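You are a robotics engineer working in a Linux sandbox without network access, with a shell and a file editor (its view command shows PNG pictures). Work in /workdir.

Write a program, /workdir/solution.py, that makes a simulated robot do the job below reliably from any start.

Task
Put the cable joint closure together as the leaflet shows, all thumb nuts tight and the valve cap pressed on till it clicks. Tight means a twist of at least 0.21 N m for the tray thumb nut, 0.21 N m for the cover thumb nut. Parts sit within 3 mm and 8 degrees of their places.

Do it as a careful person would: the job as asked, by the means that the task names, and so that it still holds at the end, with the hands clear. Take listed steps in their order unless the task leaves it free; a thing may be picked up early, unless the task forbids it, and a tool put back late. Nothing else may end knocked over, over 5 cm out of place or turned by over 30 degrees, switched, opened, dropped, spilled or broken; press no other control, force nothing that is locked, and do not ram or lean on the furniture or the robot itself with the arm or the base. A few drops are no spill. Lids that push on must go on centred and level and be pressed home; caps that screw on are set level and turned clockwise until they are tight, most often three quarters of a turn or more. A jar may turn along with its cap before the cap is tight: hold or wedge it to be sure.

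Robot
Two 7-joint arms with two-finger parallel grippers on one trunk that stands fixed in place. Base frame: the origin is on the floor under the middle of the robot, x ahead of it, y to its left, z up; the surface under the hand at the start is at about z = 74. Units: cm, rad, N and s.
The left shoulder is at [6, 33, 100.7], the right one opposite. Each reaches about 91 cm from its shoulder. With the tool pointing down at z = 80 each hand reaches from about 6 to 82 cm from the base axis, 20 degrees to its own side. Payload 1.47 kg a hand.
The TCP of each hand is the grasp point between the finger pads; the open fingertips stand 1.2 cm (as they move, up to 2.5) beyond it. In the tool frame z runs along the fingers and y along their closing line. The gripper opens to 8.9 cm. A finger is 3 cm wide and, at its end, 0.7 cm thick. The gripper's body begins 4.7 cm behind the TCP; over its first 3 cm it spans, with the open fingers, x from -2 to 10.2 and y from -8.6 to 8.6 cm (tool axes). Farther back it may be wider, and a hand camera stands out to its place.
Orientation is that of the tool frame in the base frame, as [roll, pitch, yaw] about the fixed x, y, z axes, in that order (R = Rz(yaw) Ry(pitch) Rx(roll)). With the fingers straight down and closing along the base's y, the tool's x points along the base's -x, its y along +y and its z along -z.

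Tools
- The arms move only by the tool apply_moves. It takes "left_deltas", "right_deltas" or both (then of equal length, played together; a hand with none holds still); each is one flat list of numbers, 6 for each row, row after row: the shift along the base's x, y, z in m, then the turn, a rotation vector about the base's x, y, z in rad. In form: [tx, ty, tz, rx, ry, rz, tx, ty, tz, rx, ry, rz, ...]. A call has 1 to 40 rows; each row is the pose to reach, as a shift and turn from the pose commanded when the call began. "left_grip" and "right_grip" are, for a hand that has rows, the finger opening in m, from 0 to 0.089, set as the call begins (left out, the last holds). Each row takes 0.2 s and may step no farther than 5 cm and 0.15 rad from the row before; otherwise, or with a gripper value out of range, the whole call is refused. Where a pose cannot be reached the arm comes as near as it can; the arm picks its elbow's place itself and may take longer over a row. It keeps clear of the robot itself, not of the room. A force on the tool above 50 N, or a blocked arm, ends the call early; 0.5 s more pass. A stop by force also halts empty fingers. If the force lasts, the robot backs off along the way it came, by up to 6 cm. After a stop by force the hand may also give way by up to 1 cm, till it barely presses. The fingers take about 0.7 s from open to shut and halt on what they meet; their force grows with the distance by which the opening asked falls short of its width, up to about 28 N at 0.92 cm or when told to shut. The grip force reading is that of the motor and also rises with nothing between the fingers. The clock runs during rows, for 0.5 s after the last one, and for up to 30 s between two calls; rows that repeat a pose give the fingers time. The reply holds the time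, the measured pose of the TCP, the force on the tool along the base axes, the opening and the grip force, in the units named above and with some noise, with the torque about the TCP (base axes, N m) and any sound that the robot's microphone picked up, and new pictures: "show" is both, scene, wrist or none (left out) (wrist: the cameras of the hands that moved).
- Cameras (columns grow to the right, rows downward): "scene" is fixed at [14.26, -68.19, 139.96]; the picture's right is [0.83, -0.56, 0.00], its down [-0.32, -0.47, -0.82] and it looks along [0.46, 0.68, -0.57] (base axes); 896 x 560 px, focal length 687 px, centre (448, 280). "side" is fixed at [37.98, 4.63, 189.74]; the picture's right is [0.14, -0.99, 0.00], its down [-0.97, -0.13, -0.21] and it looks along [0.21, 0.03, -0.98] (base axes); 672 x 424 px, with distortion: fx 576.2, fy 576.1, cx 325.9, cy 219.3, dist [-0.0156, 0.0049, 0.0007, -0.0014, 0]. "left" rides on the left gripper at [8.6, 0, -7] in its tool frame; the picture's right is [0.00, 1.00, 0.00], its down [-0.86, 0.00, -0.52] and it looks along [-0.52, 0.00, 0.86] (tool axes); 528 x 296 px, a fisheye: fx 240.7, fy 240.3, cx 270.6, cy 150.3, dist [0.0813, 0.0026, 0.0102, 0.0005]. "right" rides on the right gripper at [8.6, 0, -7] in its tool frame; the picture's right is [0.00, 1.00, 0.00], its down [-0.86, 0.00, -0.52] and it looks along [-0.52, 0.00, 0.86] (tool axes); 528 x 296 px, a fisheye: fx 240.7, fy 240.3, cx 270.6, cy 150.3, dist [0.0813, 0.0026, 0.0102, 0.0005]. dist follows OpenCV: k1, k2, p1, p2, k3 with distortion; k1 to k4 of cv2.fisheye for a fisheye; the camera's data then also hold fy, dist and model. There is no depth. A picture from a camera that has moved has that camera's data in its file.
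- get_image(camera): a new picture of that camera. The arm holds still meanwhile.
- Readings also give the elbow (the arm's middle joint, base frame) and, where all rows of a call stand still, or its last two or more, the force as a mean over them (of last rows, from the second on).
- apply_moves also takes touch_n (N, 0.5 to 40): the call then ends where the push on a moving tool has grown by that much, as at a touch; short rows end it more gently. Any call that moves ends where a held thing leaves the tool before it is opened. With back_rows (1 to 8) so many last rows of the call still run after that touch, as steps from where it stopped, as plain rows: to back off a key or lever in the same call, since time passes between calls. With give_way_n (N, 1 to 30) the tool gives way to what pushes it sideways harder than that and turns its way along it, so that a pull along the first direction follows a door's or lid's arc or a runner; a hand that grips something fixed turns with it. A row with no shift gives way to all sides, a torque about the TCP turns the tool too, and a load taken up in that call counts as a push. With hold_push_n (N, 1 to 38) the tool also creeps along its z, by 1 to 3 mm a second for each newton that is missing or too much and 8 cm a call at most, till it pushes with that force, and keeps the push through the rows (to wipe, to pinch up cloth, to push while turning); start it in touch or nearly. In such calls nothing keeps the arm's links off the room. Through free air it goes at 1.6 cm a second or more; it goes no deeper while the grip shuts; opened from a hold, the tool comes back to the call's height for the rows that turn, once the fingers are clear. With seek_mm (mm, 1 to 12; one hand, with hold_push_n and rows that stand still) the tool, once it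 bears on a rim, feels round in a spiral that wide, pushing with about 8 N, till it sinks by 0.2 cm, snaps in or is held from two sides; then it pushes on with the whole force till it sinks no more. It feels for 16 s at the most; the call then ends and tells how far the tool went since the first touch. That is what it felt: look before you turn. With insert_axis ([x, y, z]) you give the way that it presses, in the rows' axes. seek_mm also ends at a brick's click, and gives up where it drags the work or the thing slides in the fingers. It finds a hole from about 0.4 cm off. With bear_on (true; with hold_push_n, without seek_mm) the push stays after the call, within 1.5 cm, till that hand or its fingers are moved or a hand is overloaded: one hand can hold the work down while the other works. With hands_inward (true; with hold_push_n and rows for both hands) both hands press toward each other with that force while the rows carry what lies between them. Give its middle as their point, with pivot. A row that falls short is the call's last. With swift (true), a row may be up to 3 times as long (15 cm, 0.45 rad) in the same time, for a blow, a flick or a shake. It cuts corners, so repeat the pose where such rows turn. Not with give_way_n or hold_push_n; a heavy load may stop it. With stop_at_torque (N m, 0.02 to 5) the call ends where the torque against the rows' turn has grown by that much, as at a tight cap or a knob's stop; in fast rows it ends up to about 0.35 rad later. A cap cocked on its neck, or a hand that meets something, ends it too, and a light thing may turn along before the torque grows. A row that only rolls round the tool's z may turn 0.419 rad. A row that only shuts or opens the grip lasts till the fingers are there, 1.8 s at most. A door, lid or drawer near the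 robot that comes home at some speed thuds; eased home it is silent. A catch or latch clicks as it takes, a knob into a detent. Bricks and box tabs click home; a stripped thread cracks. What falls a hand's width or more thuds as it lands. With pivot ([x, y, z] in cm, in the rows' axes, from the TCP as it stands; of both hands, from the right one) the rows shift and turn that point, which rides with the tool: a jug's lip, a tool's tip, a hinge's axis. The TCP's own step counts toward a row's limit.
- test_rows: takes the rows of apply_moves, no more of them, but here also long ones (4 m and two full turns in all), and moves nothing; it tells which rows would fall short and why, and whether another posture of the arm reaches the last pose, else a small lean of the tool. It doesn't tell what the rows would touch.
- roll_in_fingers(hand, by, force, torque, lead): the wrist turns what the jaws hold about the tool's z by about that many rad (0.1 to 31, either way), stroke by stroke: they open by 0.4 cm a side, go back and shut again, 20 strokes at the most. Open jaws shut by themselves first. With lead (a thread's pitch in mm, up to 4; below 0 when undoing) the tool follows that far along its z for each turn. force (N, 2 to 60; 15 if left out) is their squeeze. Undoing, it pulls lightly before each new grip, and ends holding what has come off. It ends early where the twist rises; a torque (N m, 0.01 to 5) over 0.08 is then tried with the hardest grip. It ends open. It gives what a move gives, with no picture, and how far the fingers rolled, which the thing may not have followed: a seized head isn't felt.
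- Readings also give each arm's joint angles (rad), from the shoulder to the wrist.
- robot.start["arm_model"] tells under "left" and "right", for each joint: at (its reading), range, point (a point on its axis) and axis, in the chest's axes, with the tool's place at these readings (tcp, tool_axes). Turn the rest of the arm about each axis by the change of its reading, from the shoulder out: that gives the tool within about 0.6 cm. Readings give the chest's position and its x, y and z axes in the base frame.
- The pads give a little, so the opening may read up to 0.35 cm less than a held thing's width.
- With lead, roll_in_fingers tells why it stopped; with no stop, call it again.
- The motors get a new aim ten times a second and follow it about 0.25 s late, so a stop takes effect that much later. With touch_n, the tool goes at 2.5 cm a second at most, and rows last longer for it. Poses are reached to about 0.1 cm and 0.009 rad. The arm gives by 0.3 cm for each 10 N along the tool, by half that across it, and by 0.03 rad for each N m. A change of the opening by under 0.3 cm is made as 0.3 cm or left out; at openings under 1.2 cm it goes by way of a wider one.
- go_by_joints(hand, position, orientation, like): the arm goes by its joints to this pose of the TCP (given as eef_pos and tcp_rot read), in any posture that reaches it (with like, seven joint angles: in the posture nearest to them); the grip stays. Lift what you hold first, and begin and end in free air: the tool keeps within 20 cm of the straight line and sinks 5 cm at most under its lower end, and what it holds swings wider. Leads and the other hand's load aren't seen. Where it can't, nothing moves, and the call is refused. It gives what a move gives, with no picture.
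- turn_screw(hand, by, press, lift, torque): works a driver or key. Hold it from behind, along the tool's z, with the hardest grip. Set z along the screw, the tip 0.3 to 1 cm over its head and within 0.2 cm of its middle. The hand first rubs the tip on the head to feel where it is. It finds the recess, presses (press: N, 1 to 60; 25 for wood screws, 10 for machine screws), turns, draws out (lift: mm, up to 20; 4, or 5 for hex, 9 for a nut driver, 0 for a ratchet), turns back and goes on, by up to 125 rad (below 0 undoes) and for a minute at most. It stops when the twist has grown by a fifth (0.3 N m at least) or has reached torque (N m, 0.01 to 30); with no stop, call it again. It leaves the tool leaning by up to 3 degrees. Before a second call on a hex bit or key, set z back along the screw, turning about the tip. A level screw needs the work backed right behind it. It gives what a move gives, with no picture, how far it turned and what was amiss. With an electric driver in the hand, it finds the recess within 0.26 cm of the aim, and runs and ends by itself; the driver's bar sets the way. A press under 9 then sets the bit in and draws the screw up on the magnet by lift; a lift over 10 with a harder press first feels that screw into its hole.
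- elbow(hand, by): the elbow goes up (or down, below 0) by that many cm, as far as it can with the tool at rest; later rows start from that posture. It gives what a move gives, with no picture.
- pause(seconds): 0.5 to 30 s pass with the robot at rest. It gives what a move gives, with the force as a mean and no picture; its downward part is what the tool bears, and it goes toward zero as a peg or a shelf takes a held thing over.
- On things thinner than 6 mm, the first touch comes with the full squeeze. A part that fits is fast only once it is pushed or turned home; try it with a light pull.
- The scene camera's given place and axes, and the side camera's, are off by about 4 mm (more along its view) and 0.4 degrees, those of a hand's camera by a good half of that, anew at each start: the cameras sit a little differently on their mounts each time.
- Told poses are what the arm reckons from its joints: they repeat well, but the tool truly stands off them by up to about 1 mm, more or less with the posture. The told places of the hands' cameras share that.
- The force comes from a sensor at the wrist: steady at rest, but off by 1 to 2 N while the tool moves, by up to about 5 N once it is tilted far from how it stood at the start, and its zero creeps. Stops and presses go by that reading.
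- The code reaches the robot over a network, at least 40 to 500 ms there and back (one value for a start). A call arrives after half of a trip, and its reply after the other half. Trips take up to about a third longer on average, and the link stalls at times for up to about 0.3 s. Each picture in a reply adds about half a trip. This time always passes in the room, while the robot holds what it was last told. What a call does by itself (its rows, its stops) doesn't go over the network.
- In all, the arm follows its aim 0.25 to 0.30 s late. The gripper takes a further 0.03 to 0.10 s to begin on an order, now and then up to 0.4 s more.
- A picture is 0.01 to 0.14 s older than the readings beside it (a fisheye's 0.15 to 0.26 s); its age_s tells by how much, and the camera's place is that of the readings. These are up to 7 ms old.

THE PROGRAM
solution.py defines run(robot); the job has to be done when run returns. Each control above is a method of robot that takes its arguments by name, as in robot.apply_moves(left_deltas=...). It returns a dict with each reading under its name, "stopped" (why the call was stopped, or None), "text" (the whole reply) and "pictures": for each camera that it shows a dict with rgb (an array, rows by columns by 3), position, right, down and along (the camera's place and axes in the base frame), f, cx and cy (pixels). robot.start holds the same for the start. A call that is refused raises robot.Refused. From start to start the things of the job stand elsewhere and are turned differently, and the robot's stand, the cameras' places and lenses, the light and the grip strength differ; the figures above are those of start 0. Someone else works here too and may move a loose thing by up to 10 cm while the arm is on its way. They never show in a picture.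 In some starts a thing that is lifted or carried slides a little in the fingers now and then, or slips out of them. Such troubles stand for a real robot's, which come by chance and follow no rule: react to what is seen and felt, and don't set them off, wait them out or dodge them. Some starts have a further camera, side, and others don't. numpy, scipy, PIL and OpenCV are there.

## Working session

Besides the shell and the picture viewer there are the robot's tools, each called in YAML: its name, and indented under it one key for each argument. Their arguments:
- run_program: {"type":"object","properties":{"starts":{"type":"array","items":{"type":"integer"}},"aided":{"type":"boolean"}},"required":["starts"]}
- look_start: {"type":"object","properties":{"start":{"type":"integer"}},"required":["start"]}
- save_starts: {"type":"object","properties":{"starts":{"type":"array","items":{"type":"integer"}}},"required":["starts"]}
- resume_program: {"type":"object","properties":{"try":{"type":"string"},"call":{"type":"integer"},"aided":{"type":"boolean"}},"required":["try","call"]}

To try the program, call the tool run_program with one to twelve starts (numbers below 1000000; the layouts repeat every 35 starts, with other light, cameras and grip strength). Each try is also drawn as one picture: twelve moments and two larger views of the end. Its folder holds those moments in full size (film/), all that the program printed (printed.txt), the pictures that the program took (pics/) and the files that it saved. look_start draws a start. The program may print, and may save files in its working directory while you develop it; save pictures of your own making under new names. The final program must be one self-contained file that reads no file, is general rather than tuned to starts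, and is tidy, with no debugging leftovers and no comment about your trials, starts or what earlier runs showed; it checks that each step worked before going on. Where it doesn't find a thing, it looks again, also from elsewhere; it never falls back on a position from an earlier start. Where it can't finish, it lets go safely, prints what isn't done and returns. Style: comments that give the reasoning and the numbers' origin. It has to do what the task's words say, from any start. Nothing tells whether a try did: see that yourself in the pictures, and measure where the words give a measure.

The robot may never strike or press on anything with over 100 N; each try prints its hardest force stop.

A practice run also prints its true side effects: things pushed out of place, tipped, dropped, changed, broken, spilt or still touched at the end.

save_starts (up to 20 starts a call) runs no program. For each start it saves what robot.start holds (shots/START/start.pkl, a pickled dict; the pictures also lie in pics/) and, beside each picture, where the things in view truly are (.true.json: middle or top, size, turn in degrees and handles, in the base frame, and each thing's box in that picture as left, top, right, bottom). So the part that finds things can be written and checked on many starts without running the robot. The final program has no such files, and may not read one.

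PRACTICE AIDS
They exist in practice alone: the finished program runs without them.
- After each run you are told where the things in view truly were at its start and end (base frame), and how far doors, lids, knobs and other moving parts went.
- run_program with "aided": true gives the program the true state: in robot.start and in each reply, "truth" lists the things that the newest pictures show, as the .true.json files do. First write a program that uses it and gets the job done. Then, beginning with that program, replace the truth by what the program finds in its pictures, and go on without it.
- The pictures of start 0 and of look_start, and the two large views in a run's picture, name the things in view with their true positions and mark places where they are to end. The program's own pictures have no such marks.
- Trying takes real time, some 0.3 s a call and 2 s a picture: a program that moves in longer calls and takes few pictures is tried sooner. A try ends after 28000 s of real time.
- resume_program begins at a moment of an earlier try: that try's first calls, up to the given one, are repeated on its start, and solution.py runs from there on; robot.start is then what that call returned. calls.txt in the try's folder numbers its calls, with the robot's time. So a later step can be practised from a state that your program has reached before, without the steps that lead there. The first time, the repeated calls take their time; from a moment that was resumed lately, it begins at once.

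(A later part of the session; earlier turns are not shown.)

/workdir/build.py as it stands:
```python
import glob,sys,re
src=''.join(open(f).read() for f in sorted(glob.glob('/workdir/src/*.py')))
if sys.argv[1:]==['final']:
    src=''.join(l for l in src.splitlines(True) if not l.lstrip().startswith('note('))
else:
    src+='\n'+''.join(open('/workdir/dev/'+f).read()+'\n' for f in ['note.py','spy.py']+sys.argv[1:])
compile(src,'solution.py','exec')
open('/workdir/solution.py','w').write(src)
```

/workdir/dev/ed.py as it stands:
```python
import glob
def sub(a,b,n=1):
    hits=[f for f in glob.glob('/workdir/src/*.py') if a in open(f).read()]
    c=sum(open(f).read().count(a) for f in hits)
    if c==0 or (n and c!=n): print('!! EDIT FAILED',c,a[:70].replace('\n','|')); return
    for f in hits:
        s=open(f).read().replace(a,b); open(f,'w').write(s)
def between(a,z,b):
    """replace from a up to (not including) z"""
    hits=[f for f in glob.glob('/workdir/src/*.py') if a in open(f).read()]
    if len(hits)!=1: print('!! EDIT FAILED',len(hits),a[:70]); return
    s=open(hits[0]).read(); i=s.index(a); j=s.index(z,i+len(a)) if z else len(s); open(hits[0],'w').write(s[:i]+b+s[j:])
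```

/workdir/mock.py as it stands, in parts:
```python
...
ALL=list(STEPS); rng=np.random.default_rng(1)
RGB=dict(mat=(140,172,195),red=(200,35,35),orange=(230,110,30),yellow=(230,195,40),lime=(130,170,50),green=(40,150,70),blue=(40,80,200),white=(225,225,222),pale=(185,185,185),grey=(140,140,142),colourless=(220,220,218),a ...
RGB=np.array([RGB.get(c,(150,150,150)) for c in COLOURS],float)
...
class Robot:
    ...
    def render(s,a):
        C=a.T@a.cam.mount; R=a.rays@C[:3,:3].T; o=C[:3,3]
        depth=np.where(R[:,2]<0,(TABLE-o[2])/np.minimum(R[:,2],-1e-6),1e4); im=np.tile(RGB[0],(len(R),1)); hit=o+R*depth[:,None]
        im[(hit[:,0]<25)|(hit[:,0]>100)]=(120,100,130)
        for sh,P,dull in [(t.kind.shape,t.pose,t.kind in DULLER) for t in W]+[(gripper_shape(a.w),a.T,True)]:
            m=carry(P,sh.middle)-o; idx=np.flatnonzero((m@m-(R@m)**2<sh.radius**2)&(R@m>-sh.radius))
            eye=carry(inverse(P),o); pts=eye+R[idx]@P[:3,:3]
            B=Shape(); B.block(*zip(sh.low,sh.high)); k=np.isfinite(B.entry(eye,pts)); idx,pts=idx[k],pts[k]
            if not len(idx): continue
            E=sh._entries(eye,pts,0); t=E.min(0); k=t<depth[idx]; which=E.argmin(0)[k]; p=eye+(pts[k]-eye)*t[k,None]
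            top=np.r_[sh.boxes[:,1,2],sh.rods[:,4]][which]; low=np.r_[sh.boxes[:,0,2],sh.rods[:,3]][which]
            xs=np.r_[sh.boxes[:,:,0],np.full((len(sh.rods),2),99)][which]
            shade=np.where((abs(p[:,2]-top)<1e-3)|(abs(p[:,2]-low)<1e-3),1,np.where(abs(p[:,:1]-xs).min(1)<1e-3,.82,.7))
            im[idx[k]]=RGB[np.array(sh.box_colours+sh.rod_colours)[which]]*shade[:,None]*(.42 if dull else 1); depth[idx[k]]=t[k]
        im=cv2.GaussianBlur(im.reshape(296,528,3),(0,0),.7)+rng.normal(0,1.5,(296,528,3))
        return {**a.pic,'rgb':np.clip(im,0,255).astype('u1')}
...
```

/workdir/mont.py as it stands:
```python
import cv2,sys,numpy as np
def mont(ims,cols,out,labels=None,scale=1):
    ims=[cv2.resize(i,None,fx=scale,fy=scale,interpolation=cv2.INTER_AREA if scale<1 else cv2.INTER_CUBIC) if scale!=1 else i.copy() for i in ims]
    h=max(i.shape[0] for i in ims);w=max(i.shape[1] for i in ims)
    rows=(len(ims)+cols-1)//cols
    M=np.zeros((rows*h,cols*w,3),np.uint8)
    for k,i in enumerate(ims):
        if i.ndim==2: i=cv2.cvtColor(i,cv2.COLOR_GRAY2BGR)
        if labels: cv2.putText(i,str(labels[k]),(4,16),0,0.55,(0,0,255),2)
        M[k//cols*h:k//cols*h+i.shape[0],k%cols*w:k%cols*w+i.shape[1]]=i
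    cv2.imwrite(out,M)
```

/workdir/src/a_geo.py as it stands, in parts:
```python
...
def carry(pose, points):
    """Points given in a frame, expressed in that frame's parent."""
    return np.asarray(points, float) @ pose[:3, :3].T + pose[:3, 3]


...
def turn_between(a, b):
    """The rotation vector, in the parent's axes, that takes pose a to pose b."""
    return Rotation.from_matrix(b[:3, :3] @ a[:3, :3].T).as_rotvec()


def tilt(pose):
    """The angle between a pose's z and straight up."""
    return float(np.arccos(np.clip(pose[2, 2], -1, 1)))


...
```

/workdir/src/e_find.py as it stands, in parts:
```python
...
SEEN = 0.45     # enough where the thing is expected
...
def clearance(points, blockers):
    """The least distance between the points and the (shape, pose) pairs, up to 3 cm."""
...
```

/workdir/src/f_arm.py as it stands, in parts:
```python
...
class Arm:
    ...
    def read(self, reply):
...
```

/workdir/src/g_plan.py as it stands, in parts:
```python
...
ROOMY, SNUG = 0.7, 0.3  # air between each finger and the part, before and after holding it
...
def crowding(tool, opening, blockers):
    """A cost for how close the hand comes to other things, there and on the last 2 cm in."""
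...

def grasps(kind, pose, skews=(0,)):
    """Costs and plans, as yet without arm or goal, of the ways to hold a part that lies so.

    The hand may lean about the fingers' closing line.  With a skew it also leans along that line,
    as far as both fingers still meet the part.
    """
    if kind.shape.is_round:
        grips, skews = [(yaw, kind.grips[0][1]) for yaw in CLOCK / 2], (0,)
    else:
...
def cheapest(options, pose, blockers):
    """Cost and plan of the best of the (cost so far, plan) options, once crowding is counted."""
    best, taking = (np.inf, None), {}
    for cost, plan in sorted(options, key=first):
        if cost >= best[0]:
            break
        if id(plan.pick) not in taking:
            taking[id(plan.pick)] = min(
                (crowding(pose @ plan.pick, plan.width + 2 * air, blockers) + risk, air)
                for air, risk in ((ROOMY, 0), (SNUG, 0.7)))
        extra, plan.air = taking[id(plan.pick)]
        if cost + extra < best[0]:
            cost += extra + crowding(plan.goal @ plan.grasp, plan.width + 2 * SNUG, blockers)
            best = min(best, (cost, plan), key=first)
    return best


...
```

```bash
cd /workdir; head -c 29000 src/h_job.py
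```

```text
# ------------------------------------------------------------------------------------------------
# The bench: what lies where, and getting about over it
# ------------------------------------------------------------------------------------------------

AREA = ((26, -72), (100, 64))   # the part of the bench that the two arms cover
# Large and vivid things come first: once found, they rule out false finds in and on them.
WANTED = {SHELL: 1, COVER: 1, BLUE_TRAY: 1, ORANGE_TRAY: 2, GREEN_TRAY: 1, LID: 1, LINK: 1,
          LEAFLET: 1, CARTRIDGE: 1, RED_SEAL: 2, COVER_NUT: 5, CAP: 1, GREY_SEAL: 2}


class Bench:
    """Keeps track of the things, and moves the hands between them."""

    def __init__(self, robot):
        self.robot, self.troubles = robot, (Setback, robot.Refused)
        self.arms = [Arm(robot, "left"), Arm(robot, "right")]
        self.things = []
        self.clutter = np.zeros((0, 3))     # points of the bench where nothing may be stood

    def all(self, kind):
        return [thing for thing in self.things if thing.kind is kind]

    @property
    def shell(self):
        return self.all(SHELL)[0]

    def park(self, arm):
        rest = flat(44, 50 * arm.side, TABLE + 24) @ DOWN
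        if gap(arm.aim, rest) > 2:
            self.travel(arm, rest, arm.move)

    def route(self, arm, goal):
        """Waypoints up, across and down; across bends toward the shoulder to miss the leaflet."""
        ends = [arm.within_reach(raised(tool, max(0, CRUISE - tool[2, 3]))) for tool in (arm.aim, goal)]
        hand = hand_points(WIDE_OPEN)[::3]
        for back in (0, 8, 16):
            bends = [nudged(end, (-back, 0, 0)) for end in ends if back and end[0, 3] > 60]
            waypoints = [ends[0], *bends, ends[1], goal]
            rooms = [clearance(carry(row, hand), solids(self.all(LEAFLET)))
                     for row in arm.path(waypoints, 4, 0.3)]
            if min(rooms) >= min(1.5, rooms[0], rooms[-1]):
                break
        return waypoints

    def travel(self, arm, goal, go, **options):
        """Take a hand to a pose in free air, by the arm's move or look."""
        goal = arm.within_reach(goal)
        if not arm.holding:
            arm.straighten()
        try:
            return go(*self.route(arm, goal), step=6, swift=True, **options)
        except Slipped:
            raise
        except Setback:
            arm.unfold()    # the arm cannot get there from the posture it was in
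            return go(*self.route(arm, goal), **options)

    def look_from(self, arm, tool, **options):
        """A view from this tool pose, once the other arm is out of the way."""
        for other in self.arms:
            if other is not arm:
                self.park(other)
        return self.travel(arm, tool, arm.look, **options)

    def look_down(self, arm, x, y, height):
        """A view from this place; leaning the tool by 0.45 rad points the camera nearly down."""
        tool = DOWN @ frame(turn=(0, 0.45, 0))
        tool[:3, 3] = (x, y, TABLE + height) - carry(tool, arm.camera.mount[:3, 3])
        return self.look_from(arm, tool, opening=None if arm.holding else WIDE_OPEN)

    def look_around(self, pose):
        """Three views of the surroundings of a pose, by a free hand if one is near enough."""
        x, y = np.clip(pose[:2, 3], (42, -55), (80, 55))
        arm = min(self.arms, key=lambda arm: abs(arm.shoulder[1] - y) + 40 * arm.holding)
        height = 32 if arm.holding else 26
        return [self.look_down(arm, x + dx, y + dy, height)
                for dx, dy in ((3, -8), (-7, 0), (3, 8))]

    def sweep(self, second=False):
        """Views of the whole bench; a second sweep is lower and looks from between the first's."""
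        places = [(50, 41), (78, 41), (78, 13), (50, 13)]
        if second:
            places = [(42, 52), (64, 52), (82, 30), (64, 27), (74, 3), (56, 3), (38, 3), (40, 27)]
        return [self.look_down(arm, x, y * arm.side, 27 if second else 36)
                for arm in self.arms for x, y in places]

    def circle_shell(self):
        """Views that differ only by a turn of the wrist: they show where the tool's true axis is."""
        views = []
        for arm in self.arms[::-1]:
            tool = flat(*self.shell.pose[:2, 3], CRUISE + 3, arm.bearing(self.shell.pose)) @ DOWN
            while arm.slack(tool) < 1:
                tool = tool @ flat(x=-0.5)
            views += [self.look_from(arm, tool @ flat(yaw=yaw)) for yaw in (-2.1, 0, 2.1)]
        return views

    def calibrate(self, views):
        """Find the shell and calibrate both cameras on it; returns the views, or None."""
        self.things = []
        if not self.gather(views, [SHELL]):
            return None
        shell, close = self.shell, self.circle_shell()
        score, pose = follow(SHELL.shape, shell.pose, close[-1:], [])
        note("still", score, pose)
        if score < SEEN:
            return None     # it was moved meanwhile
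        for _ in range(2):
            for arm in self.arms:
                own = [view for view in views + close if view.camera is arm.camera]
                shell.pose = calibrate(arm.camera, SHELL.shape, shell.pose,
                                       best_views(own, SHELL.shape, shell.pose, 6))
                note("calib", arm.hand, shell.pose, arm.camera.mount[:3, 3], arm.camera.centre, arm.camera.focal)
            note("ends", [round(float(edge_match(SHELL.shape, p, close, [])), 3) for p in likenesses(SHELL, shell.pose)])
            # Only the cartridge ring and the earth pins tell its ends apart.
            shell.pose = max(likenesses(SHELL, shell.pose),
                             key=lambda pose: edge_match(SHELL.shape, pose, close, []))
        shell.seat = np.eye(4)
        return views + close

    def gather(self, views, kinds):
        """Add those things of these kinds that are still missing; returns whether all are there."""
        for kind in kinds:
            missing, blockers = WANTED[kind] - len(self.all(kind)), solids(self.things)
            if missing:
                note("search", kind.name)
                found = search_bench(kind.shape, TABLE + kind.stand, views, blockers, AREA, missing)
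                poses = distinct(kind.shape, found, blockers, SEEN)
                self.things += [Thing(kind, pose) for pose in poses[:missing]]
        return all(len(self.all(kind)) == WANTED[kind] for kind in kinds)

    def survey(self):
        """Find every part, looking again from elsewhere if one does not show."""
        views = (self.calibrate([arm.view(self.robot.start) for arm in self.arms] + self.sweep())
                 or self.calibrate(self.sweep(second=True)) or self.calibrate(self.sweep()))
        if not views:
            raise Setback("the shell is nowhere to be seen")
        if not self.gather(views, WANTED):
            again = self.sweep(second=True)
            self.gather(again, WANTED)
            views += again
        for dull, vivid in DULLER.items():
            tones = {thing: vividness(vivid.shape, thing.pose, views, solids(self.things, thing))
                     for thing in self.all(vivid)}
            note("tones", np.array(list(tones.values()), float))
            if len(tones) == WANTED[vivid] or min(tones.values(), default=1) < VIVID:
                min(tones, key=tones.get).kind = dull
        # All that is neither mat nor a part is clutter, and so is the rack under the lid.
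        points = grid(*(np.arange(low - 4, high, 1.5) for low, high in zip(*AREA)), [TABLE])
        self.clutter = points[(colour_share(points, "mat", views, []) < 0.15)
                              & (self.room(points, *self.all(LID)) > 1.5)]

    def room(self, points, *but):
        """How far each point is from the nearest known thing."""
        return np.min([shape.box_distance(carry(inverse(pose), points))
                       for shape, pose in solids(self.things, *but)], axis=0)

    def free_spot(self, thing, seat, arm=None):
        """A place on the bare mat with room for the hand, in easy reach of the arms concerned."""
        points = grid(np.arange(30, 72, 1.5), np.arange(-50, 50, 1.5), [TABLE + 0.5])
        room = np.minimum(self.room(points, thing), cKDTree(self.clutter).query(points)[0] + 1)
        room -= np.hypot(*thing.kind.shape.high[:2])
        cost = np.maximum(0, 6 - room) ** 2 + 0.02 * np.linalg.norm(points - thing.pose[:3, 3], axis=1)
        for user in (arm or self.nearest_arm(thing.pose), self.nearest_arm(seat)):
            away = np.linalg.norm(points[:, :2] - user.shoulder[:2], axis=1)
            cost += 0.1 * np.maximum(0, abs(away - 51) - 11) ** 2
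        return points[cost.argmin(), :2]

    def nearest_arm(self, pose):
        return min(self.arms, key=lambda arm: np.linalg.norm(arm.shoulder - pose[:3, 3]))

    def track(self, thing, views, freedom=ON_BENCH):
        """Bring a thing's pose up to date; returns whether it is still about where it was."""
        blockers = solids(self.things, thing)
        score, pose = follow(thing.kind.shape, thing.pose, views, blockers, freedom)
        note("track", thing.kind.name, score, pose, pose[:3, 3] - thing.pose[:3, 3])
        if score > SEEN:
            thing.pose = pose
        return score > SEEN

    def track_work(self, view):
        """Measure the shell, or the cover once that hides it; returns whether it had stayed put."""
        work = [thing for thing in self.things if thing.seat is not None]
        base = next((thing for thing in work if thing.kind is COVER), self.shell)
        stayed = self.track(base, [view], NEAR_BENCH)
        if not stayed:
            blockers = solids(self.things, *work)
            found = search_bench(base.kind.shape, base.pose[2, 3], self.sweep(), blockers,
                                 surroundings(base.pose))
            poses = distinct(base.kind.shape, found, [], SEEN)
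            if not poses:
                raise Setback("the shell is nowhere to be seen")
            base.pose = min(likenesses(base.kind, poses[0]),
                            key=lambda pose: np.linalg.norm(turn_between(pose, base.pose)))
        origin = base.pose @ inverse(base.seat)
        for thing in work:
            thing.pose = origin @ thing.seat
        return stayed

    def find_again(self, thing):
        """Look for a thing that was moved or has fallen: around its last place, then all over."""
        if not (self.find_in(thing, self.look_around(thing.pose), surroundings(thing.pose))
                or self.find_in(thing, self.sweep(second=True), AREA)):
            raise Setback("it is nowhere to be seen")

    def find_in(self, thing, views, area):
        """Search an area for a thing; returns whether it was found."""
        kind, shape, blockers = thing.kind, thing.kind.shape, solids(self.things, thing)
        found = [follow(shape, thing.pose, views, blockers, ANYHOW),
                 *search_bench(shape, TABLE + kind.stand, views, blockers, area),
                 *search_fallen(shape, views, blockers, area)]
        for pose in distinct(shape, found, blockers, SURE):
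            dull = vividness(shape, pose, views, blockers) < VIVID
            if kind not in (DULLER.values() if dull else DULLER):
                thing.pose = settled(shape, pose)
                note("found again", kind.name, thing.pose)
                return True
        return False


def surroundings(pose):
    """The area in which a thing ends up that is moved by 10 cm, or falls from the moving hand."""
    return np.clip(pose[:2, 3] + [(-17, -17), (17, 17)], *AREA)


# ------------------------------------------------------------------------------------------------
# Fitting one part
# ------------------------------------------------------------------------------------------------

PITCH = 0.1     # the studs are M6


class Step:
    """Takes one part to its seat, and deals with what goes wrong on the way."""

    def __init__(self, bench, kind, seat):
        self.bench, self.kind, self.seat = bench, kind, seat
        self.thing = self.plan = None
        self.lost = False   # whether the part has to be looked for
        self.failed = []    # tool poses at which taking the part did not work
        self.tare = 0.0     # what the wrist's sensor read before the part was taken

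    @property
    def arm(self):
        return self.plan.arm

    @property
    def holding(self):
        return self.plan is not None and self.arm.holding

    @property
    def target(self):
        return self.bench.shell.pose @ self.seat

    @property
    def held(self):
        """Where the part is while it is in the fingers."""
        return self.arm.pose @ inverse(self.plan.grasp)

    @property
    def height(self):
        """How far the held part is above its seat."""
        return self.held[2, 3] - self.target[2, 3]

    def run(self):
        loose = [thing for thing in self.bench.all(self.kind) if thing.seat is None]
        if not loose:
            raise Setback("no %s is to be seen" % self.kind.name)
        self.thing = min(loose, key=lambda thing: self.plan_for(thing)[0])
        for _ in range(10):
            try:
                if self.attempt():
                    self.thing.seat, self.thing.pose = self.seat, self.target
                    return
            except self.bench.troubles as trouble:
                print("%s: %s" % (self.kind.name, trouble))
                note("SETBACK", self.kind.name, trouble)
                if isinstance(trouble, Slipped):
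                    self.arm.holding, self.lost, self.thing.pose = False, True, self.held
        for let_go in (self.put_aside, self.release):
            if self.holding:
                with suppress(*self.bench.troubles):
                    let_go()
        raise Setback("the %s would not go to its place" % self.kind.name)

    def attempt(self):
        """One pick and one place; returns whether the part is now fitted."""
        if self.holding:
            self.put_aside()
        if self.lost:
            self.bench.find_again(self.thing)
        self.approach()
        self.take()
        if not self.plan.fits:
            self.put_down()
            return False
        if not self.started():
            self.insert()
        done = self.tighten() if self.kind.twist else self.press()
        if not (self.looks_seated(self.release()) and done):
            raise Setback("it is not home yet")
        return True

    def plan_for(self, thing):
        """Cost and plan of the best next move with a thing."""
        bench, kind, pose = self.bench, self.kind, thing.pose

        def tried(tool):
            return sum(gap(tool, other) < 1.5 and np.linalg.norm(turn_between(tool, other)) < 0.4
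                       for other in self.failed)

        def best(options):
            options = [(cost + 3 * tried(pose @ plan.pick), plan) for cost, plan in options]
            return cheapest(options, pose, solids(bench.things, thing))

        direct = best(fitting_options(bench.arms, kind, pose, self.target))
        if direct[0] < 5:
            return direct
        spot = bench.free_spot(thing, self.target)
        cost, plan = best(staging_options(bench.arms, kind, pose, self.target, spot))
        return min(direct, (cost + 2, plan), key=first)

    def approach(self):
        """Come up to the part, measuring it from 10 cm and again from just above it."""
        bench, thing = self.bench, self.thing
        self.lost = True
        cost, plan = self.plan_for(thing)
        if plan is None:
            raise Setback("no hand can get at it")
        self.plan = plan
        note("PLAN", self.kind.name, cost, plan.arm.hand, plan.fits, plan.air, thing.pose, thing.pose @ plan.grasp, plan.goal @ plan.grasp)
        if self.kind is COVER and plan.fits:
            self.hover_until_work_seen()    # once it is held, the cover hides the shell
        tool = thing.pose @ plan.pick
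        far = bench.look_from(self.arm, tool @ flat(z=-10), opening=plan.width + 2 * plan.air)
        if bench.track(thing, [far]):
            near = self.arm.look(thing.pose @ plan.pick @ flat(z=-3.2), step=2.5)
            self.lost = not (bench.track(thing, [near])
                             and bench.track(thing, [far, near], NEAR_BENCH))
        if self.lost:
            self.failed.append(tool)    # it may only be glare, which another side does not show
            raise Setback("it is not where it was")

    def take(self):
        """Bring the fingers round the part and close them."""
        arm, plan, tool = self.arm, self.plan, self.thing.pose @ self.plan.pick
        self.tare = arm.force[2]
        arm.move(tool @ flat(z=-2.7), tool, step=0.5, touch_n=4)
        if np.linalg.norm(arm.pose[:3, 3] - tool[:3, 3]) < 0.25:
            arm.grip(0)
            note("gripped", arm.opening - plan.width, arm.pose[:3, 3] - tool[:3, 3])
            if -0.4 < arm.opening - plan.width < 0.3:   # the pads give by up to 0.35 cm
                # Closing centres the part between the fingers; along the other axes it stays put.
                plan.grasp = plan.grasp @ frame(carry(inverse(tool), arm.pose[:3, 3]) * (1, 0, 1))
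                arm.holding = True
                return
            arm.grip(max(plan.width, arm.opening) + 2 * plan.air)
        self.failed.append(tool)
        self.lost = True
        arm.move(arm.within_reach(tool @ flat(z=-8)))
        raise Setback("the fingers did not close on it")

    def started(self):
        """Whether the held part is in its slot, or on its pins, posts or stud.

        To get this low beside them instead, it would have to be a centimetre or more off.
        """
        return gap(self.held, self.target) < 0.9 and self.height < self.kind.lead - 0.2

    def lift(self):
        """Lift the part, unless it brings more along: the cover weighs 4 N, the rest under 1 N."""
        arm, start = self.arm, self.arm.aim
        for height in (1.2, 5):
            arm.move(arm.within_reach(raised(start, height)), step=1.5)
            note("load", self.tare - arm.force[2])
            if self.tare - arm.force[2] > (7 if self.kind is COVER else 3):
                arm.move(start, step=1)
                self.looks_seated(self.release())
                raise Setback("it is stuck")

    def hover(self):
        """Go to above the part's goal and look."""
        if self.holding and self.arm.pose[2, 3] < CRUISE - 1:
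            self.lift()
        tool = self.plan.goal @ self.plan.grasp
        if self.plan.fits and self.kind.shape.radius > 5:
            # A tray hides the middle of the shell; from 2 cm farther on, two studs show beside it.
            tool[:2, 3] = self.plan.goal[:2, 3] + 2 * tool[:2, 0]
        return self.bench.look_from(self.arm, raised(tool, max(3, CRUISE - tool[2, 3])))

    def follow_work(self, view):
        """Bring the shell's pose and the goal up to date; returns False if it had to be sought."""
        if self.kind is COVER and gap(self.thing.pose, self.target) < 8:
            return True     # the cover hides it
        relative = inverse(self.bench.shell.pose) @ self.plan.goal
        stayed = self.bench.track_work(view)
        self.plan.goal = self.bench.shell.pose @ relative
        return stayed

    def hover_until_work_seen(self):
        """Measure the work, and the part if it is held, from above its seat; returns the view."""
        for _ in range(3):
            view = self.hover()
            if self.holding and not self.measure_grasp(view):
                raise Setback("it has slid in the fingers")
            if self.follow_work(view):
                return view
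        raise Setback("the shell is not where it was")

    def measure_grasp(self, view):
        """Correct the grasp from a view of the held part; returns whether it has stayed put."""
        arm, shape, held = self.arm, self.kind.shape, self.held
        if arm.opening < self.plan.width - 0.6:
            raise Slipped
        # It can slide along the tool's x and z, and turn about its y.  From where the camera
        # is these look much alike, so the fit with all three is used only for a plain slide.
        level, free = (refine(shape, held, [view], [], freedom, (12, 8, 5, 3, 2), arm.pose[:3, :3])
                       for freedom in np.array([(0.2, 0, 0, 0, 0, 0), (0.2, 0.03, 0.2, 0, 0.1, 0)]))
        note("inhand", self.kind.name, ((level - held)[:3, 3] @ arm.pose[:3, :3])[0], (free - held)[:3, 3] @ arm.pose[:3, :3], (turn_between(held, free) @ arm.pose[:3, :3])[1], *[edge_match(shape, p, [view], []) for p in (held, level, free)])
        gain = edge_match(shape, free, [view], []) - edge_match(shape, level, [view], [])
        turned = np.linalg.norm(turn_between(held, free)) > 0.14
        steady = gap(level, held) < 0.3 and gain < (0.05 if turned else 0.25)
        self.thing.pose = nudged(held, 0.6 * (level - held)[:3, 3]) if steady else free
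        self.plan.grasp = inverse(self.thing.pose) @ arm.pose
        return steady

    def put_aside(self):
        """Stand the held part on a free spot, to take it afresh."""
        plan, blockers = self.plan, solids(self.bench.things, self.thing)
        spot = self.bench.free_spot(self.thing, self.target, self.arm)
        goals = [stood_at(spot, yaw, plan.goal, self.kind, plan)[0] for yaw in CLOCK]
        plan.fits = False
        plan.goal = min(goals, key=lambda goal: self.arm.strain(goal @ plan.grasp)
                        + crowding(goal @ plan.grasp, plan.width + 2 * SNUG, blockers))
        self.put_down()

    def put_down(self):
        self.measure_grasp(self.hover())
        goal, tool = self.plan.goal, self.plan.goal @ self.plan.grasp
        if self.arm.feel(raised(tool, -0.5)) > 1.5:
            self.bench.clutter = np.vstack([self.bench.clutter, goal[:3, 3]])
            raise Setback("something lies where it was to be stood")
        self.release()
        self.thing.pose = raised(goal, TABLE - underside(self.kind.shape, goal))

    def release(self):
        """Open a little, draw the fingers out and look back at the part."""
        arm, self.thing.pose = self.arm, self.held
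        arm.grip(self.plan.width + 2 * SNUG)
        arm.holding = False
        return arm.look(arm.within_reach(arm.aim @ flat(z=-7)), step=2.5)

    def insert(self):
        """Lower the part toward its seat, feeling round for the way in if it lands on a rim."""
        arm, kind = self.arm, self.kind
        for _ in range(2):
            view, goal = self.hover_until_work_seen(), self.plan.goal
            if kind is COVER_NUT:
                # The cover has a millimetre of play on the studs, so the stud itself is the mark.
                goal = refine(STUD, goal, [view], solids([self.thing]),
                              np.array([0.1, 0.1, 0, 0, 0, 0]), (3, 2, 1.5))
                note("stud", goal[:3, 3] - self.plan.goal[:3, 3], edge_match(STUD, goal, [view], solids([self.thing])))
            tool = goal @ self.plan.grasp
            arm.move(raised(tool, kind.lead + 1.2), raised(tool, kind.lead + 0.8), step=2.5)
            arm.feel(raised(tool, -0.3))
            note("touch", kind.name, arm.pose[:3, 3] - tool[:3, 3])
            # A chamfer needs only a steady push.  The search comes last, for if the part
            # is in after all, it drags the shell about.
            for search in ({}, {"seek_mm": 3}):
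                if not self.started():
                    arm.push(min(kind.push, 10), **search)
                    note("seek" if search else "push", kind.name, arm.pose[:3, 3] - tool[:3, 3])
            if self.started():
                return
        raise Setback("it did not go in")

    def press(self):
        """Push the part home; returns whether it got there, and the cap with a click."""
        arm, push, replies = self.arm, self.kind.push, ""
        for _ in range(6):
            before = self.height
            replies += arm.push(push)["text"]
            note("pressed", self.kind.name, (self.held - self.target)[:3, 3], arm.force)
            if before - self.height < 0.1 or (self.height < 0.2 and arm.force[2] > 0.75 * push):
                break
        if self.kind is CAP:
            return "snap" in replies or "click" in replies
        return self.height < 0.3

    def tighten(self):
        """Run the nut down and twist it tight; returns whether the wrist felt enough twist."""
        arm, width = self.arm, self.plan.width
        arm.screw(arm.wound + WRIST_RANGE, step=0.3, hold_push_n=4)     # a push catches the thread
        place, lowest = arm.pose[:3, 3].copy(), arm.pose[2, 3] - self.height

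        def wind_back(to):
            place[2] = max(place[2], lowest)
            arm.screw(min(arm.wound - to, -0.5), place - arm.aim[:3, 3], opening=width + 1.0)

        # It takes six turns, or seven strokes.  Half the grip is enough, and lets the nut run true.
        for _ in range(12):
            wind_back(WRIST_RANGE)
            stroke = arm.wound + WRIST_RANGE
            place[2] -= PITCH * stroke / (2 * np.pi)
            if arm.screw(stroke, (0, 0, -PITCH * stroke / (2 * np.pi)), opening=width - 0.45,
                         anchored=True, stop_at_torque=0.1)["stopped"]:
                wind_back(1.0)
                if self.twist_tight():
                    return True
            if arm.opening < width - 0.3:
                raise Slipped
        return False

    def twist_tight(self):
        """Turn in small steps with the hardest grip, reading the twist at rest after each.

        It grows by about 0.4 N m a radian and a reading scatters by 0.04 N m, so two readings have
        to be a third above what is asked.  A weak grip slips round the nut before that; then three
        readings that are a tenth above have to do.
        """
        arm, asked = self.arm, self.kind.twist
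        zero, twists = arm.torque[2], [0, 0]
        for _ in range(30):
            arm.screw(0.07, opening=0, anchored=True)
            twists.append(arm.torque[2] - zero)
            if sorted(twists)[-2] > 1.33 * asked:
                break
        note("twist", np.array(twists[2:]))
        twists.sort()
        return twists[-2] > 1.33 * asked or twists[-3] > 1.1 * asked

    def looks_seated(self, view):
        """Whether the picture shows the part within the task's 3 mm and 8 degrees of its seat."""
        self.lost = True
        if not self.follow_work(view):
            return False
        goal, blockers = self.plan.goal, solids(self.bench.things, self.thing)
        score, pose = best_fit(self.kind.shape, [goal, self.thing.pose], [view], blockers,
                               np.array([0.05, 0.05, 0.5, 0.01, 0.01, 0.02]))
        note("seated", self.kind.name, score, carry(inverse(self.bench.shell.pose), pose[:3, 3]) - self.seat[:3, 3], turn_between(goal, pose))
        if score > SEEN:
            self.lost, self.thing.pose = False, pose
        return (score > SEEN and np.linalg.norm((pose - goal)[:3, 3]) < 0.3
                and np.linalg.norm(turn_between(goal, pose)) < np.radians(8))


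def run(robot):
    bench, todo = Bench(robot), list(STEPS)
    try:
        bench.survey()
        while todo:
            Step(bench, *todo[0]).run()
            todo.pop(0)
    except bench.troubles as trouble:
        print("Stopped: %s." % trouble)
        print("Not fitted: %s." % ", ".join(kind.name for kind, _ in todo))
    for arm in bench.arms:
        with suppress(*bench.troubles):
            bench.park(arm)
```

```bash
cd /workdir; tail -c +29001 src/h_job.py; echo ------; cat dev/x.py dev/note.py dev/spy.py; cat sm.py
```

```text
------
# after the cap: re-measure the first cover nut's twist
_steprun=Step.run
_first=[]
def _sr(self):
    _steprun(self)
    if self.kind is COVER_NUT and not _first: _first.append(self)
    if self.kind is CAP and START%2:
        s=_first[0]; _STEP[0]=s; s.approach(); s.take(); s.arm.grip(3.7); note('recheck',s.twist_tight()); s.release()
Step.run=_sr
def _fmt(a):
    import numpy as np
    if isinstance(a,np.ndarray) and a.shape==(4,4):
        t=np.degrees(np.arccos(np.clip(abs(a[2,2]) if False else a[2,2],-1,1)))
        return '<%.2f,%.2f,%.2f y%.1f t%.1f>'%(*a[:3,3],np.degrees(np.arctan2(a[1,0],a[0,0])),t)
    if isinstance(a,np.ndarray): return str(a.round(3).tolist()).replace(' ','')
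    if isinstance(a,(float,np.floating)): return '%.3f'%a
    return str(a)
_NOTE=[None]
def note(*a):
    if _NOTE[0] is not False: print('#',*map(_fmt,a),file=_NOTE[0],flush=True)
import pickle as _pk, os as _os, time as _tm, re as _re
class Spy:
    def __init__(s,r):
        s._r=r; s.start=r.start; s.Refused=r.Refused; s.npic=0; s.state={}; s.n=0; s.f=open('trace.txt','w'); s.t0=_tm.time(); _NOTE[0]=s.f
        s._keep(r.start)
    def _keep(s,o):
        s.state={**s.state,**{k:v for k,v in o.items() if k!='pictures'}}
        for c,p in o.get('pictures',{}).items():
            b=_BENCH[0]; extra={}
            if b: extra=dict(cams={a.hand:dict(vars(a.camera)) for a in b.arms},things=[(t.kind.name,t.pose,t.seat) for t in b.things],clutter=b.clutter.astype('f2'))
            st=_STEP[0]
            if st and st.plan: extra.update(kind=st.kind.name,grasp=st.plan.grasp,goal=st.plan.goal,holding=st.arm.holding)
            e=dict(cam=c,pic=p,state=s.state,call=s.n,**extra); print('    pic',s.npic,c,file=s.f); s.npic+=1
            with open('log.pks','ab') as f: _pk.dump(e,f)
    def __getattr__(s,name):
        def call(**k):
            hs=[h for h in('left','right') if h+'_deltas' in k or k.get('hand')==h]
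            kk={a:(f'{len(b)//6}x'+str([round(v*m,2) for v,m in zip(b[-6:],(100,100,100,1,1,1))]).replace(' ','') if a.endswith('deltas') else (round(b,4) if isinstance(b,float) else np.round(b,2).tolist() if isinstance(b,list) else b)) for a,b in k.items() if a not in('show','insert_axis')}
            try: o=getattr(s._r,name)(**k)
            except s.Refused as e:
                print('REFUSED',name,kk,e,file=s.f,flush=True); raise
            s.n+=1
            line=f'{s.n} t={o.get("time_s")} '+(name+' ' if name!='apply_moves' else '')+' '.join(f'{a}={b}' for a,b in kk.items()).replace('_deltas','')
            for h in hs:
                if h+'_eef_pos' in o: line+=f" -> p={o[h+'_eef_pos']} F={o[h+'_contact_force']} Tz={o[h+'_wrist_torque'][2]} w={o[h+'_width']} g={o[h+'_finger_force']} q={[round(v,1) for v in o[h+'_joint angles']]}".replace(', ',',')
            ex=[l for l in o['text'].split('\n') if not l.startswith(('left_','right_','chest','time_s','taken')) and 'joints allow' not in l]
            print(line,*(['!!',_re.sub('; the commanded pose.*?(got|one)','',' / '.join(ex)).replace('the force on the tool changed by as much as was asked','touch')] if ex else []),file=s.f)
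            s._keep(o); s.f.flush(); return o
        return call
_BENCH=[None]
_binit=Bench.__init__
def _bi(self,robot): _binit(self,robot); _BENCH[0]=self
Bench.__init__=_bi
_STEP=[None]
_sinit=Step.__init__
def _si(self,*a): _sinit(self,*a); _STEP[0]=self
Step.__init__=_si
_run=run
START=int(_re.findall(r'start(\d+)',_os.getcwd()+' start0')[0])
def run(robot):
    import sys; sys.tracebacklimit=0
    robot=Spy(robot)
    try: _run(robot)
    except Exception:
        import traceback; sys.tracebacklimit=50; traceback.print_exc(file=robot.f); robot.f.flush(); sys.tracebacklimit=0; raise
    note('END',robot.state['time_s'],_tm.time()-robot.t0)
import sys,re
# one line per pick-and-place
for r in sys.argv[1:]:
    print('==',r); cur=''; n=0
    for l in open(f'/workdir/runs/{r}/trace.txt'):
        l=l.rstrip()
        m=re.match(r'(\d+) t=([\d.]+)',l)
        if m:
            n=m.group(1)
            if 'elbow' in l: cur+=' E'
            if 'go_by' in l: cur+=' UNFOLD'
            if '!!' in l:
                t=l.split('!!')[1]
                if 'heard' in t: cur+=' ['+re.search('heard: [a-z ,]*',t).group(0)+']'
                if 'left the tool' in t: cur+=' [SLIP]'
                elif 'stopped' in t and 'touch' not in t and 'torque' not in t and 'sank' not in t: cur+=' ['+t[:90]+']'
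            continue
        if l.startswith('REFUSED'): cur+=' '+l[:200]
        if not l.startswith('# '): continue
        w=l[2:]; nums=lambda s:[float(x) for x in re.findall(r'-?\d+\.?\d*(?:e-?\d+)?',s)]
        if w.startswith('PLAN'):
            print(cur); m=re.match(r'PLAN (.*?) ([\d.]+) (\w)\w+ (\w)\w+ ([\d.]+) <.*?> <.*? t([\d.]+)>',w)
            cur=f'{n} {m[1][:12]} c{float(m[2]):.1f}{m[3].upper()}'+('' if m[4]=='T' else ' STAGE')+(f' lean{180-float(m[6]):.0f}' if float(m[6])<178 else '')+(' snug' if m[5]<'0.5' else '')
        elif w.startswith('track'):
            v=nums(w)
            if v[0]<0.62 or max(map(abs,v[-3:]))>0.3: cur+=f' trk({w.split()[1]} {v[0]:.2f} d{max(map(abs,v[-3:])):.2f})'
        elif w.startswith('inhand'): v=nums(w); cur+=' in(%.2f|%.2f %.2f r%.2f|%.2f %.2f %.2f)'%(v[0],v[1],v[3],v[4],*v[5:8])
        elif w.startswith('stud'): v=nums(w); cur+=' stud(%.2f %.2f %.2f)'%(v[0],v[1],v[3])
        elif w.startswith('touch'): cur+=' T%.2f'%nums(w)[2]
        elif w.startswith('push'): cur+=' push%.2f'%nums(w)[2]
        elif w.startswith('seek'): cur+=' SEEK(%.2f %.2f %.2f)'%tuple(nums(w)[:3])
        elif w.startswith('pressed'): v=nums(w); cur+=' P%.2f@%.0f'%(v[2],v[5])
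        elif w.startswith('seated'): v=nums(w); cur+=' S(%.2f xy%.2f z%.2f)'%(v[0],(v[1]**2+v[2]**2)**.5,v[3])
        elif w.startswith(('SETBACK','found','twist','END','recheck')): cur+=' {'+w[:150]+'}'
    print(cur)
```

```bash
cd /workdir; python3 - <<'E'
s=open('mock.py').read()
s=s.replace("yellow=(230,195,40),","yellow=(230,195,40),brassy=(230,195,40),")
s=s.replace("im[idx[k]]=RGB[np.array(sh.box_colours+sh.rod_colours)[which]]*shade[:,None]*(.42 if dull else 1); depth[idx[k]]=t[k]",
"c=RGB[np.array(sh.box_colours+sh.rod_colours)[which]]*shade[:,None]; im[idx[k]]=(.62*c+.38*c.max(1,keepdims=True))*.6 if dull else c; depth[idx[k]]=t[k]")
open('mock.py','w').write(s)
E
python3 build.py x.py; time OMP_NUM_THREADS=1 M=0 timeout 560 python3 mock.py 009_start111 2>&1 | tail -8
```

```text
cover thumb nut: it is not home yet
cover thumb nut: it is not home yet
cover thumb nut: it is not home yet
cover thumb nut: it is not home yet
cover thumb nut: it is not home yet
cover thumb nut: it is not where it was
cover thumb nut: it is not home yet
off: [] unused []
real	1m33.427s
user	1m32.477s
sys	0m0.735s
```

```bash
cd /workdir; grep -n "SETBACK\|seated cover thumb\|twist" /tmp/mock0/trace.txt | cut -c1-220 | head -30
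```

```text
495:# twist [0.28,0.31]
575:# twist [0.19,0.22,0.24,0.27,0.3,0.33]
580:# seated cover thumb nut 0.829 [-0.005,-0.013,-0.001] [-0.001,-0.0,-0.0]
625:# twist [0.15,0.18,0.21,0.24,0.27,0.29,0.32]
630:# seated cover thumb nut 0.819 [0.045,-0.186,-0.042] [0.002,-0.001,-0.588]
631:# SETBACK cover thumb nut it is not home yet
650:# twist [0.35,0.35]
655:# seated cover thumb nut 0.830 [0.027,-0.002,-0.039] [-0.004,-0.002,1.977]
656:# SETBACK cover thumb nut it is not home yet
674:# twist [0.35,0.35]
679:# seated cover thumb nut 0.824 [0.031,-0.019,-0.003] [-0.004,-0.003,1.977]
680:# SETBACK cover thumb nut it is not home yet
698:# twist [0.35,0.35]
703:# seated cover thumb nut 0.828 [0.013,0.006,-0.037] [0.001,0.0,0.0]
750:# twist [0.15,0.18,0.21,0.24,0.27,0.29,0.32]
755:# seated cover thumb nut 0.827 [0.016,-0.044,0.014] [0.001,0.002,-0.969]
756:# SETBACK cover thumb nut it is not home yet
776:# twist [0.35,0.35]
781:# seated cover thumb nut 0.811 [0.011,0.109,-0.028] [-0.006,0.001,1.833]
782:# SETBACK cover thumb nut it is not home yet
800:# twist [0.35,0.35]
805:# seated cover thumb nut 0.810 [0.027,0.092,-0.025] [-0.005,0.002,1.833]
806:# SETBACK cover thumb nut it is not home yet
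824:# twist [0.35,0.35]
829:# seated cover thumb nut 0.816 [0.03,0.088,-0.02] [-0.005,0.003,1.833]
830:# SETBACK cover thumb nut it is not home yet
848:# twist [0.35,0.35]
853:# seated cover thumb nut 0.814 [0.037,0.072,-0.037] [-0.004,0.004,1.832]
854:# SETBACK cover thumb nut it is not home yet
872:# twist [0.35,0.35]
```

```bash
cd /workdir; python3 - <<'E'
exec(open('/workdir/dev/ed.py').read())
sub('''        return (score > SEEN and np.linalg.norm((pose - goal)[:3, 3]) < 0.3
                and np.linalg.norm(turn_between(goal, pose)) < np.radians(8))''',
'''        turn = tilt(pose) if self.kind.shape.is_round else np.linalg.norm(turn_between(goal, pose))
        return score > SEEN and np.linalg.norm((pose - goal)[:3, 3]) < 0.3 and turn < np.radians(8)''')
E
python3 build.py x.py; time OMP_NUM_THREADS=1 M=0 timeout 560 python3 mock.py 009_start111 2>&1 | tail -8
```

```text
cover thumb nut: it is not where it was
off: [] unused []
real	1m12.026s
user	1m10.751s
sys	0m1.299s
```

```bash
cd /workdir; grep -n -B8 -A14 "SETBACK" /tmp/mock0/trace.txt | cut -c1-200 | head -40
```

```text
680-# seated cover thumb nut 0.826 [0.018,-0.031,0.016] [0.002,0.003,-0.969]
681-# PLAN cover thumb nut 1.776 left True 0.700 <44.90,18.40,74.00 y0.0 t0.0> <44.90,18.40,76.93 y15.0 t180.0> <62.57,15.05,83.47 y45.1 t179.9>
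682-296 t=693.0 swift=True left_grip=0.041 left=8x[-4.49,21.41,-3.49,-0.0,-0.0,0.44] -> p=[44.9,18.4,86.93] F=[0,0,0] Tz=0 w=4.1 g=0.1 q=[0,0.5,np.float64(0.0),0,0,0,0.6]
683-    pic 81 left
684-# track cover thumb nut 0.791 <44.89,18.40,74.00 y0.0 t0.0> [-0.009,-0.008,0.0]
685-297 t=695.0 left=5x[-0.01,-0.01,-6.8,-0.0,-0.0,0.0] -> p=[44.89,18.4,80.13] F=[0,0,0] Tz=0 w=4.1 g=0.1 q=[0,0.5,np.float64(0.0),0,0,0,0.6]
686-    pic 82 left
687-# track cover thumb nut 0.202 <44.89,18.41,74.00 y0.0 t0.0> [0.008,0.015,0.0]
688:# SETBACK cover thumb nut it is not where it was
689-298 t=697.6 swift=True left_grip=0.089 left=8x[-1.62,-7.9,9.83,0.06,-0.45,-0.26] -> p=[43.26,10.49,89.96] F=[0,0,0] Tz=0 w=8.9 g=0.1 q=[0,0.5,np.float64(0.0),0,0,0,0.5]
690-    pic 83 left
691-299 t=700.0 swift=True left_grip=0.089 left=7x[-10.0,8.0,0.0,-0.0,0.0,-0.0] -> p=[33.27,18.5,89.96] F=[0,0,0] Tz=0 w=8.9 g=0.1 q=[0,0.5,np.float64(0.0),0,0,0,0.5]
692-    pic 84 left
693-300 t=702.4 swift=True left_grip=0.089 left=7x[10.0,8.0,0.0,0.0,0.0,0.0] -> p=[43.27,26.49,89.96] F=[0,0,0] Tz=0 w=8.9 g=0.1 q=[0,0.5,np.float64(0.9),0,0,0,0.2]
694-    pic 85 left
695-#    cand yellow 0.877 <44.88,18.39,74.00 y165.2 t0.0> 3.000
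696-#    cand yellow 0.870 <44.88,18.39,74.00 y-179.9 t0.0> 3.000
697-#    cand yellow 0.870 <44.86,18.38,74.02 y0.1 t1.3> 3.000
698-#    cand yellow 0.864 <44.89,18.39,74.00 y0.0 t0.0> 3.000
699-#    cand yellow 0.840 <49.37,15.05,80.52 y-59.9 t0.6> -0.315
700-#    cand yellow 0.767 <49.43,15.22,80.58 y-61.1 t10.8> -0.422
701-# found again cover thumb nut <44.88,18.39,74.00 y165.2 t0.0>
702-# PLAN cover thumb nut 2.515 left True 0.700 <44.88,18.39,74.00 y165.2 t0.0> <44.88,18.39,76.93 y-164.8 t180.0> <62.57,15.05,83.47 y60.1 t179.9>
```

```bash
cd /workdir; cat dev/lib.py; python3 - <<'E'
import pickle,numpy as np,cv2
L=[]
with open('/tmp/mock0/log.pks','rb') as f:
    for i in range(83): L.append(pickle.load(f))
cv2.imwrite('v/m.png',np.hstack([L[81]['pic']['rgb'],L[82]['pic']['rgb']])[...,::-1])
E
```

```text
import glob,pickle,sys,json,os,time
sys.path.insert(0,'/workdir')
exec(open('/workdir/dev/note.py').read())
for f in sorted(glob.glob('/workdir/src/*.py')): exec(compile(open(f).read(),f,'exec'))
from mont import mont
np.set_printoptions(precision=3,suppress=True,linewidth=170)
def toolpose(st,h): return frame(st[h+'_eef_pos'],Rotation.from_euler('xyz',st[h+'_tcp_rot']).as_rotvec())
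def loadlog(r):
    if os.path.exists(f'/workdir/runs/{r}/log.pkl'): return pickle.load(open(f'/workdir/runs/{r}/log.pkl','rb'))
    L=[]
    with open(f'/workdir/runs/{r}/log.pks','rb') as f:
        try:
            while True: L.append(pickle.load(f))
        except (EOFError,pickle.UnpicklingError): return L
def mkviews(L,cams=None):
    cams={} if cams is None else cams; V=[]
    for e in L:
        h=e['cam']
        if h not in('left','right'): continue
        T=toolpose(e['state'],h)
        if h not in cams: cams[h]=Camera(e['pic'],T)
        V.append(View(e['pic']['rgb'],cams[h],T,e['state'][h+'_width']))
    return V
def overlay(view,items,scale=2,blockers=(),crop=None):
    im=cv2.resize(np.clip(view.rgb,0,255).astype(np.uint8)[...,::-1],None,fx=scale,fy=scale,interpolation=cv2.INTER_CUBIC)
    for sh,P in items:
        pts,_=visible_edges(view,sh,P,list(blockers))
        for u,v in view.pixels(carry(P,pts)): cv2.circle(im,(int(((u+.5)*scale-.5)*8),int(((v+.5)*scale-.5)*8)),6,(255,0,255),-1,cv2.LINE_AA,3)
    if crop:
        sh,P=items[0]; c=view.pixels(carry(P,sh.middle))*scale; im=cv2.getRectSubPix(im,(crop,crop),(float(c[0]),float(c[1])))
    return im
KINDS={k.name:k for k in list(globals().values()) if isinstance(k,Kind)}
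def viewof(e):
    h=e['cam']; T=toolpose(e['state'],h); c=Camera(e['pic'],T)
    if 'cams' in e: vars(c).update(e['cams'][h])
    return View(e['pic']['rgb'],c,T,e['state'][h+'_width'])
def thingsof(e): return [Thing(KINDS[n],p,s) for n,p,s in e['things']]
```

View /workdir/v/m.png

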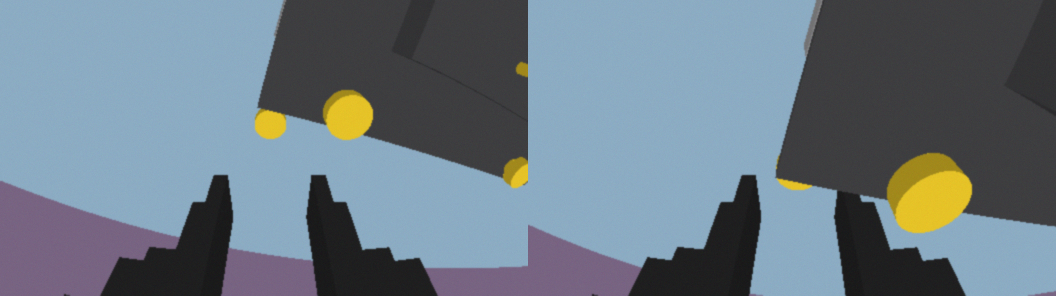

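```bash
cd /workdir; python3 - <<'E'
exec(open('/workdir/dev/ed.py').read())
sub('''def grasps(kind, pose, skews=(0,)):''','''def blindness(tool, blockers):
    """A cost for having other things between the camera and the part, on the last 3 cm in."""
    sight = np.linspace((8.6, 0, -10), (0.7, 0, 0), 15)
    return 2.0 * (clearance(carry(tool, sight), blockers) < 0.6)


def grasps(kind, pose, skews=(0,)):''')
sub('''        if id(plan.pick) not in taking:
            taking[id(plan.pick)] = min(
                (crowding(pose @ plan.pick, plan.width + 2 * air, blockers) + risk, air)
                for air, risk in ((ROOMY, 0), (SNUG, 0.7)))
''','''        if id(plan.pick) not in taking:
            blind = blindness(pose @ plan.pick, blockers)
            taking[id(plan.pick)] = min(
                (crowding(pose @ plan.pick, plan.width + 2 * air, blockers) + blind + risk, air)
                for air, risk in ((ROOMY, 0), (SNUG, 0.7)))
''')
E
python3 build.py x.py; time OMP_NUM_THREADS=1 M=0 timeout 560 python3 mock.py 009_start111 2>&1 | tail -8; cp -r src /tmp/src_015
```

```text
off: [] unused []
real	1m8.897s
user	1m7.218s
sys	0m1.706s
```

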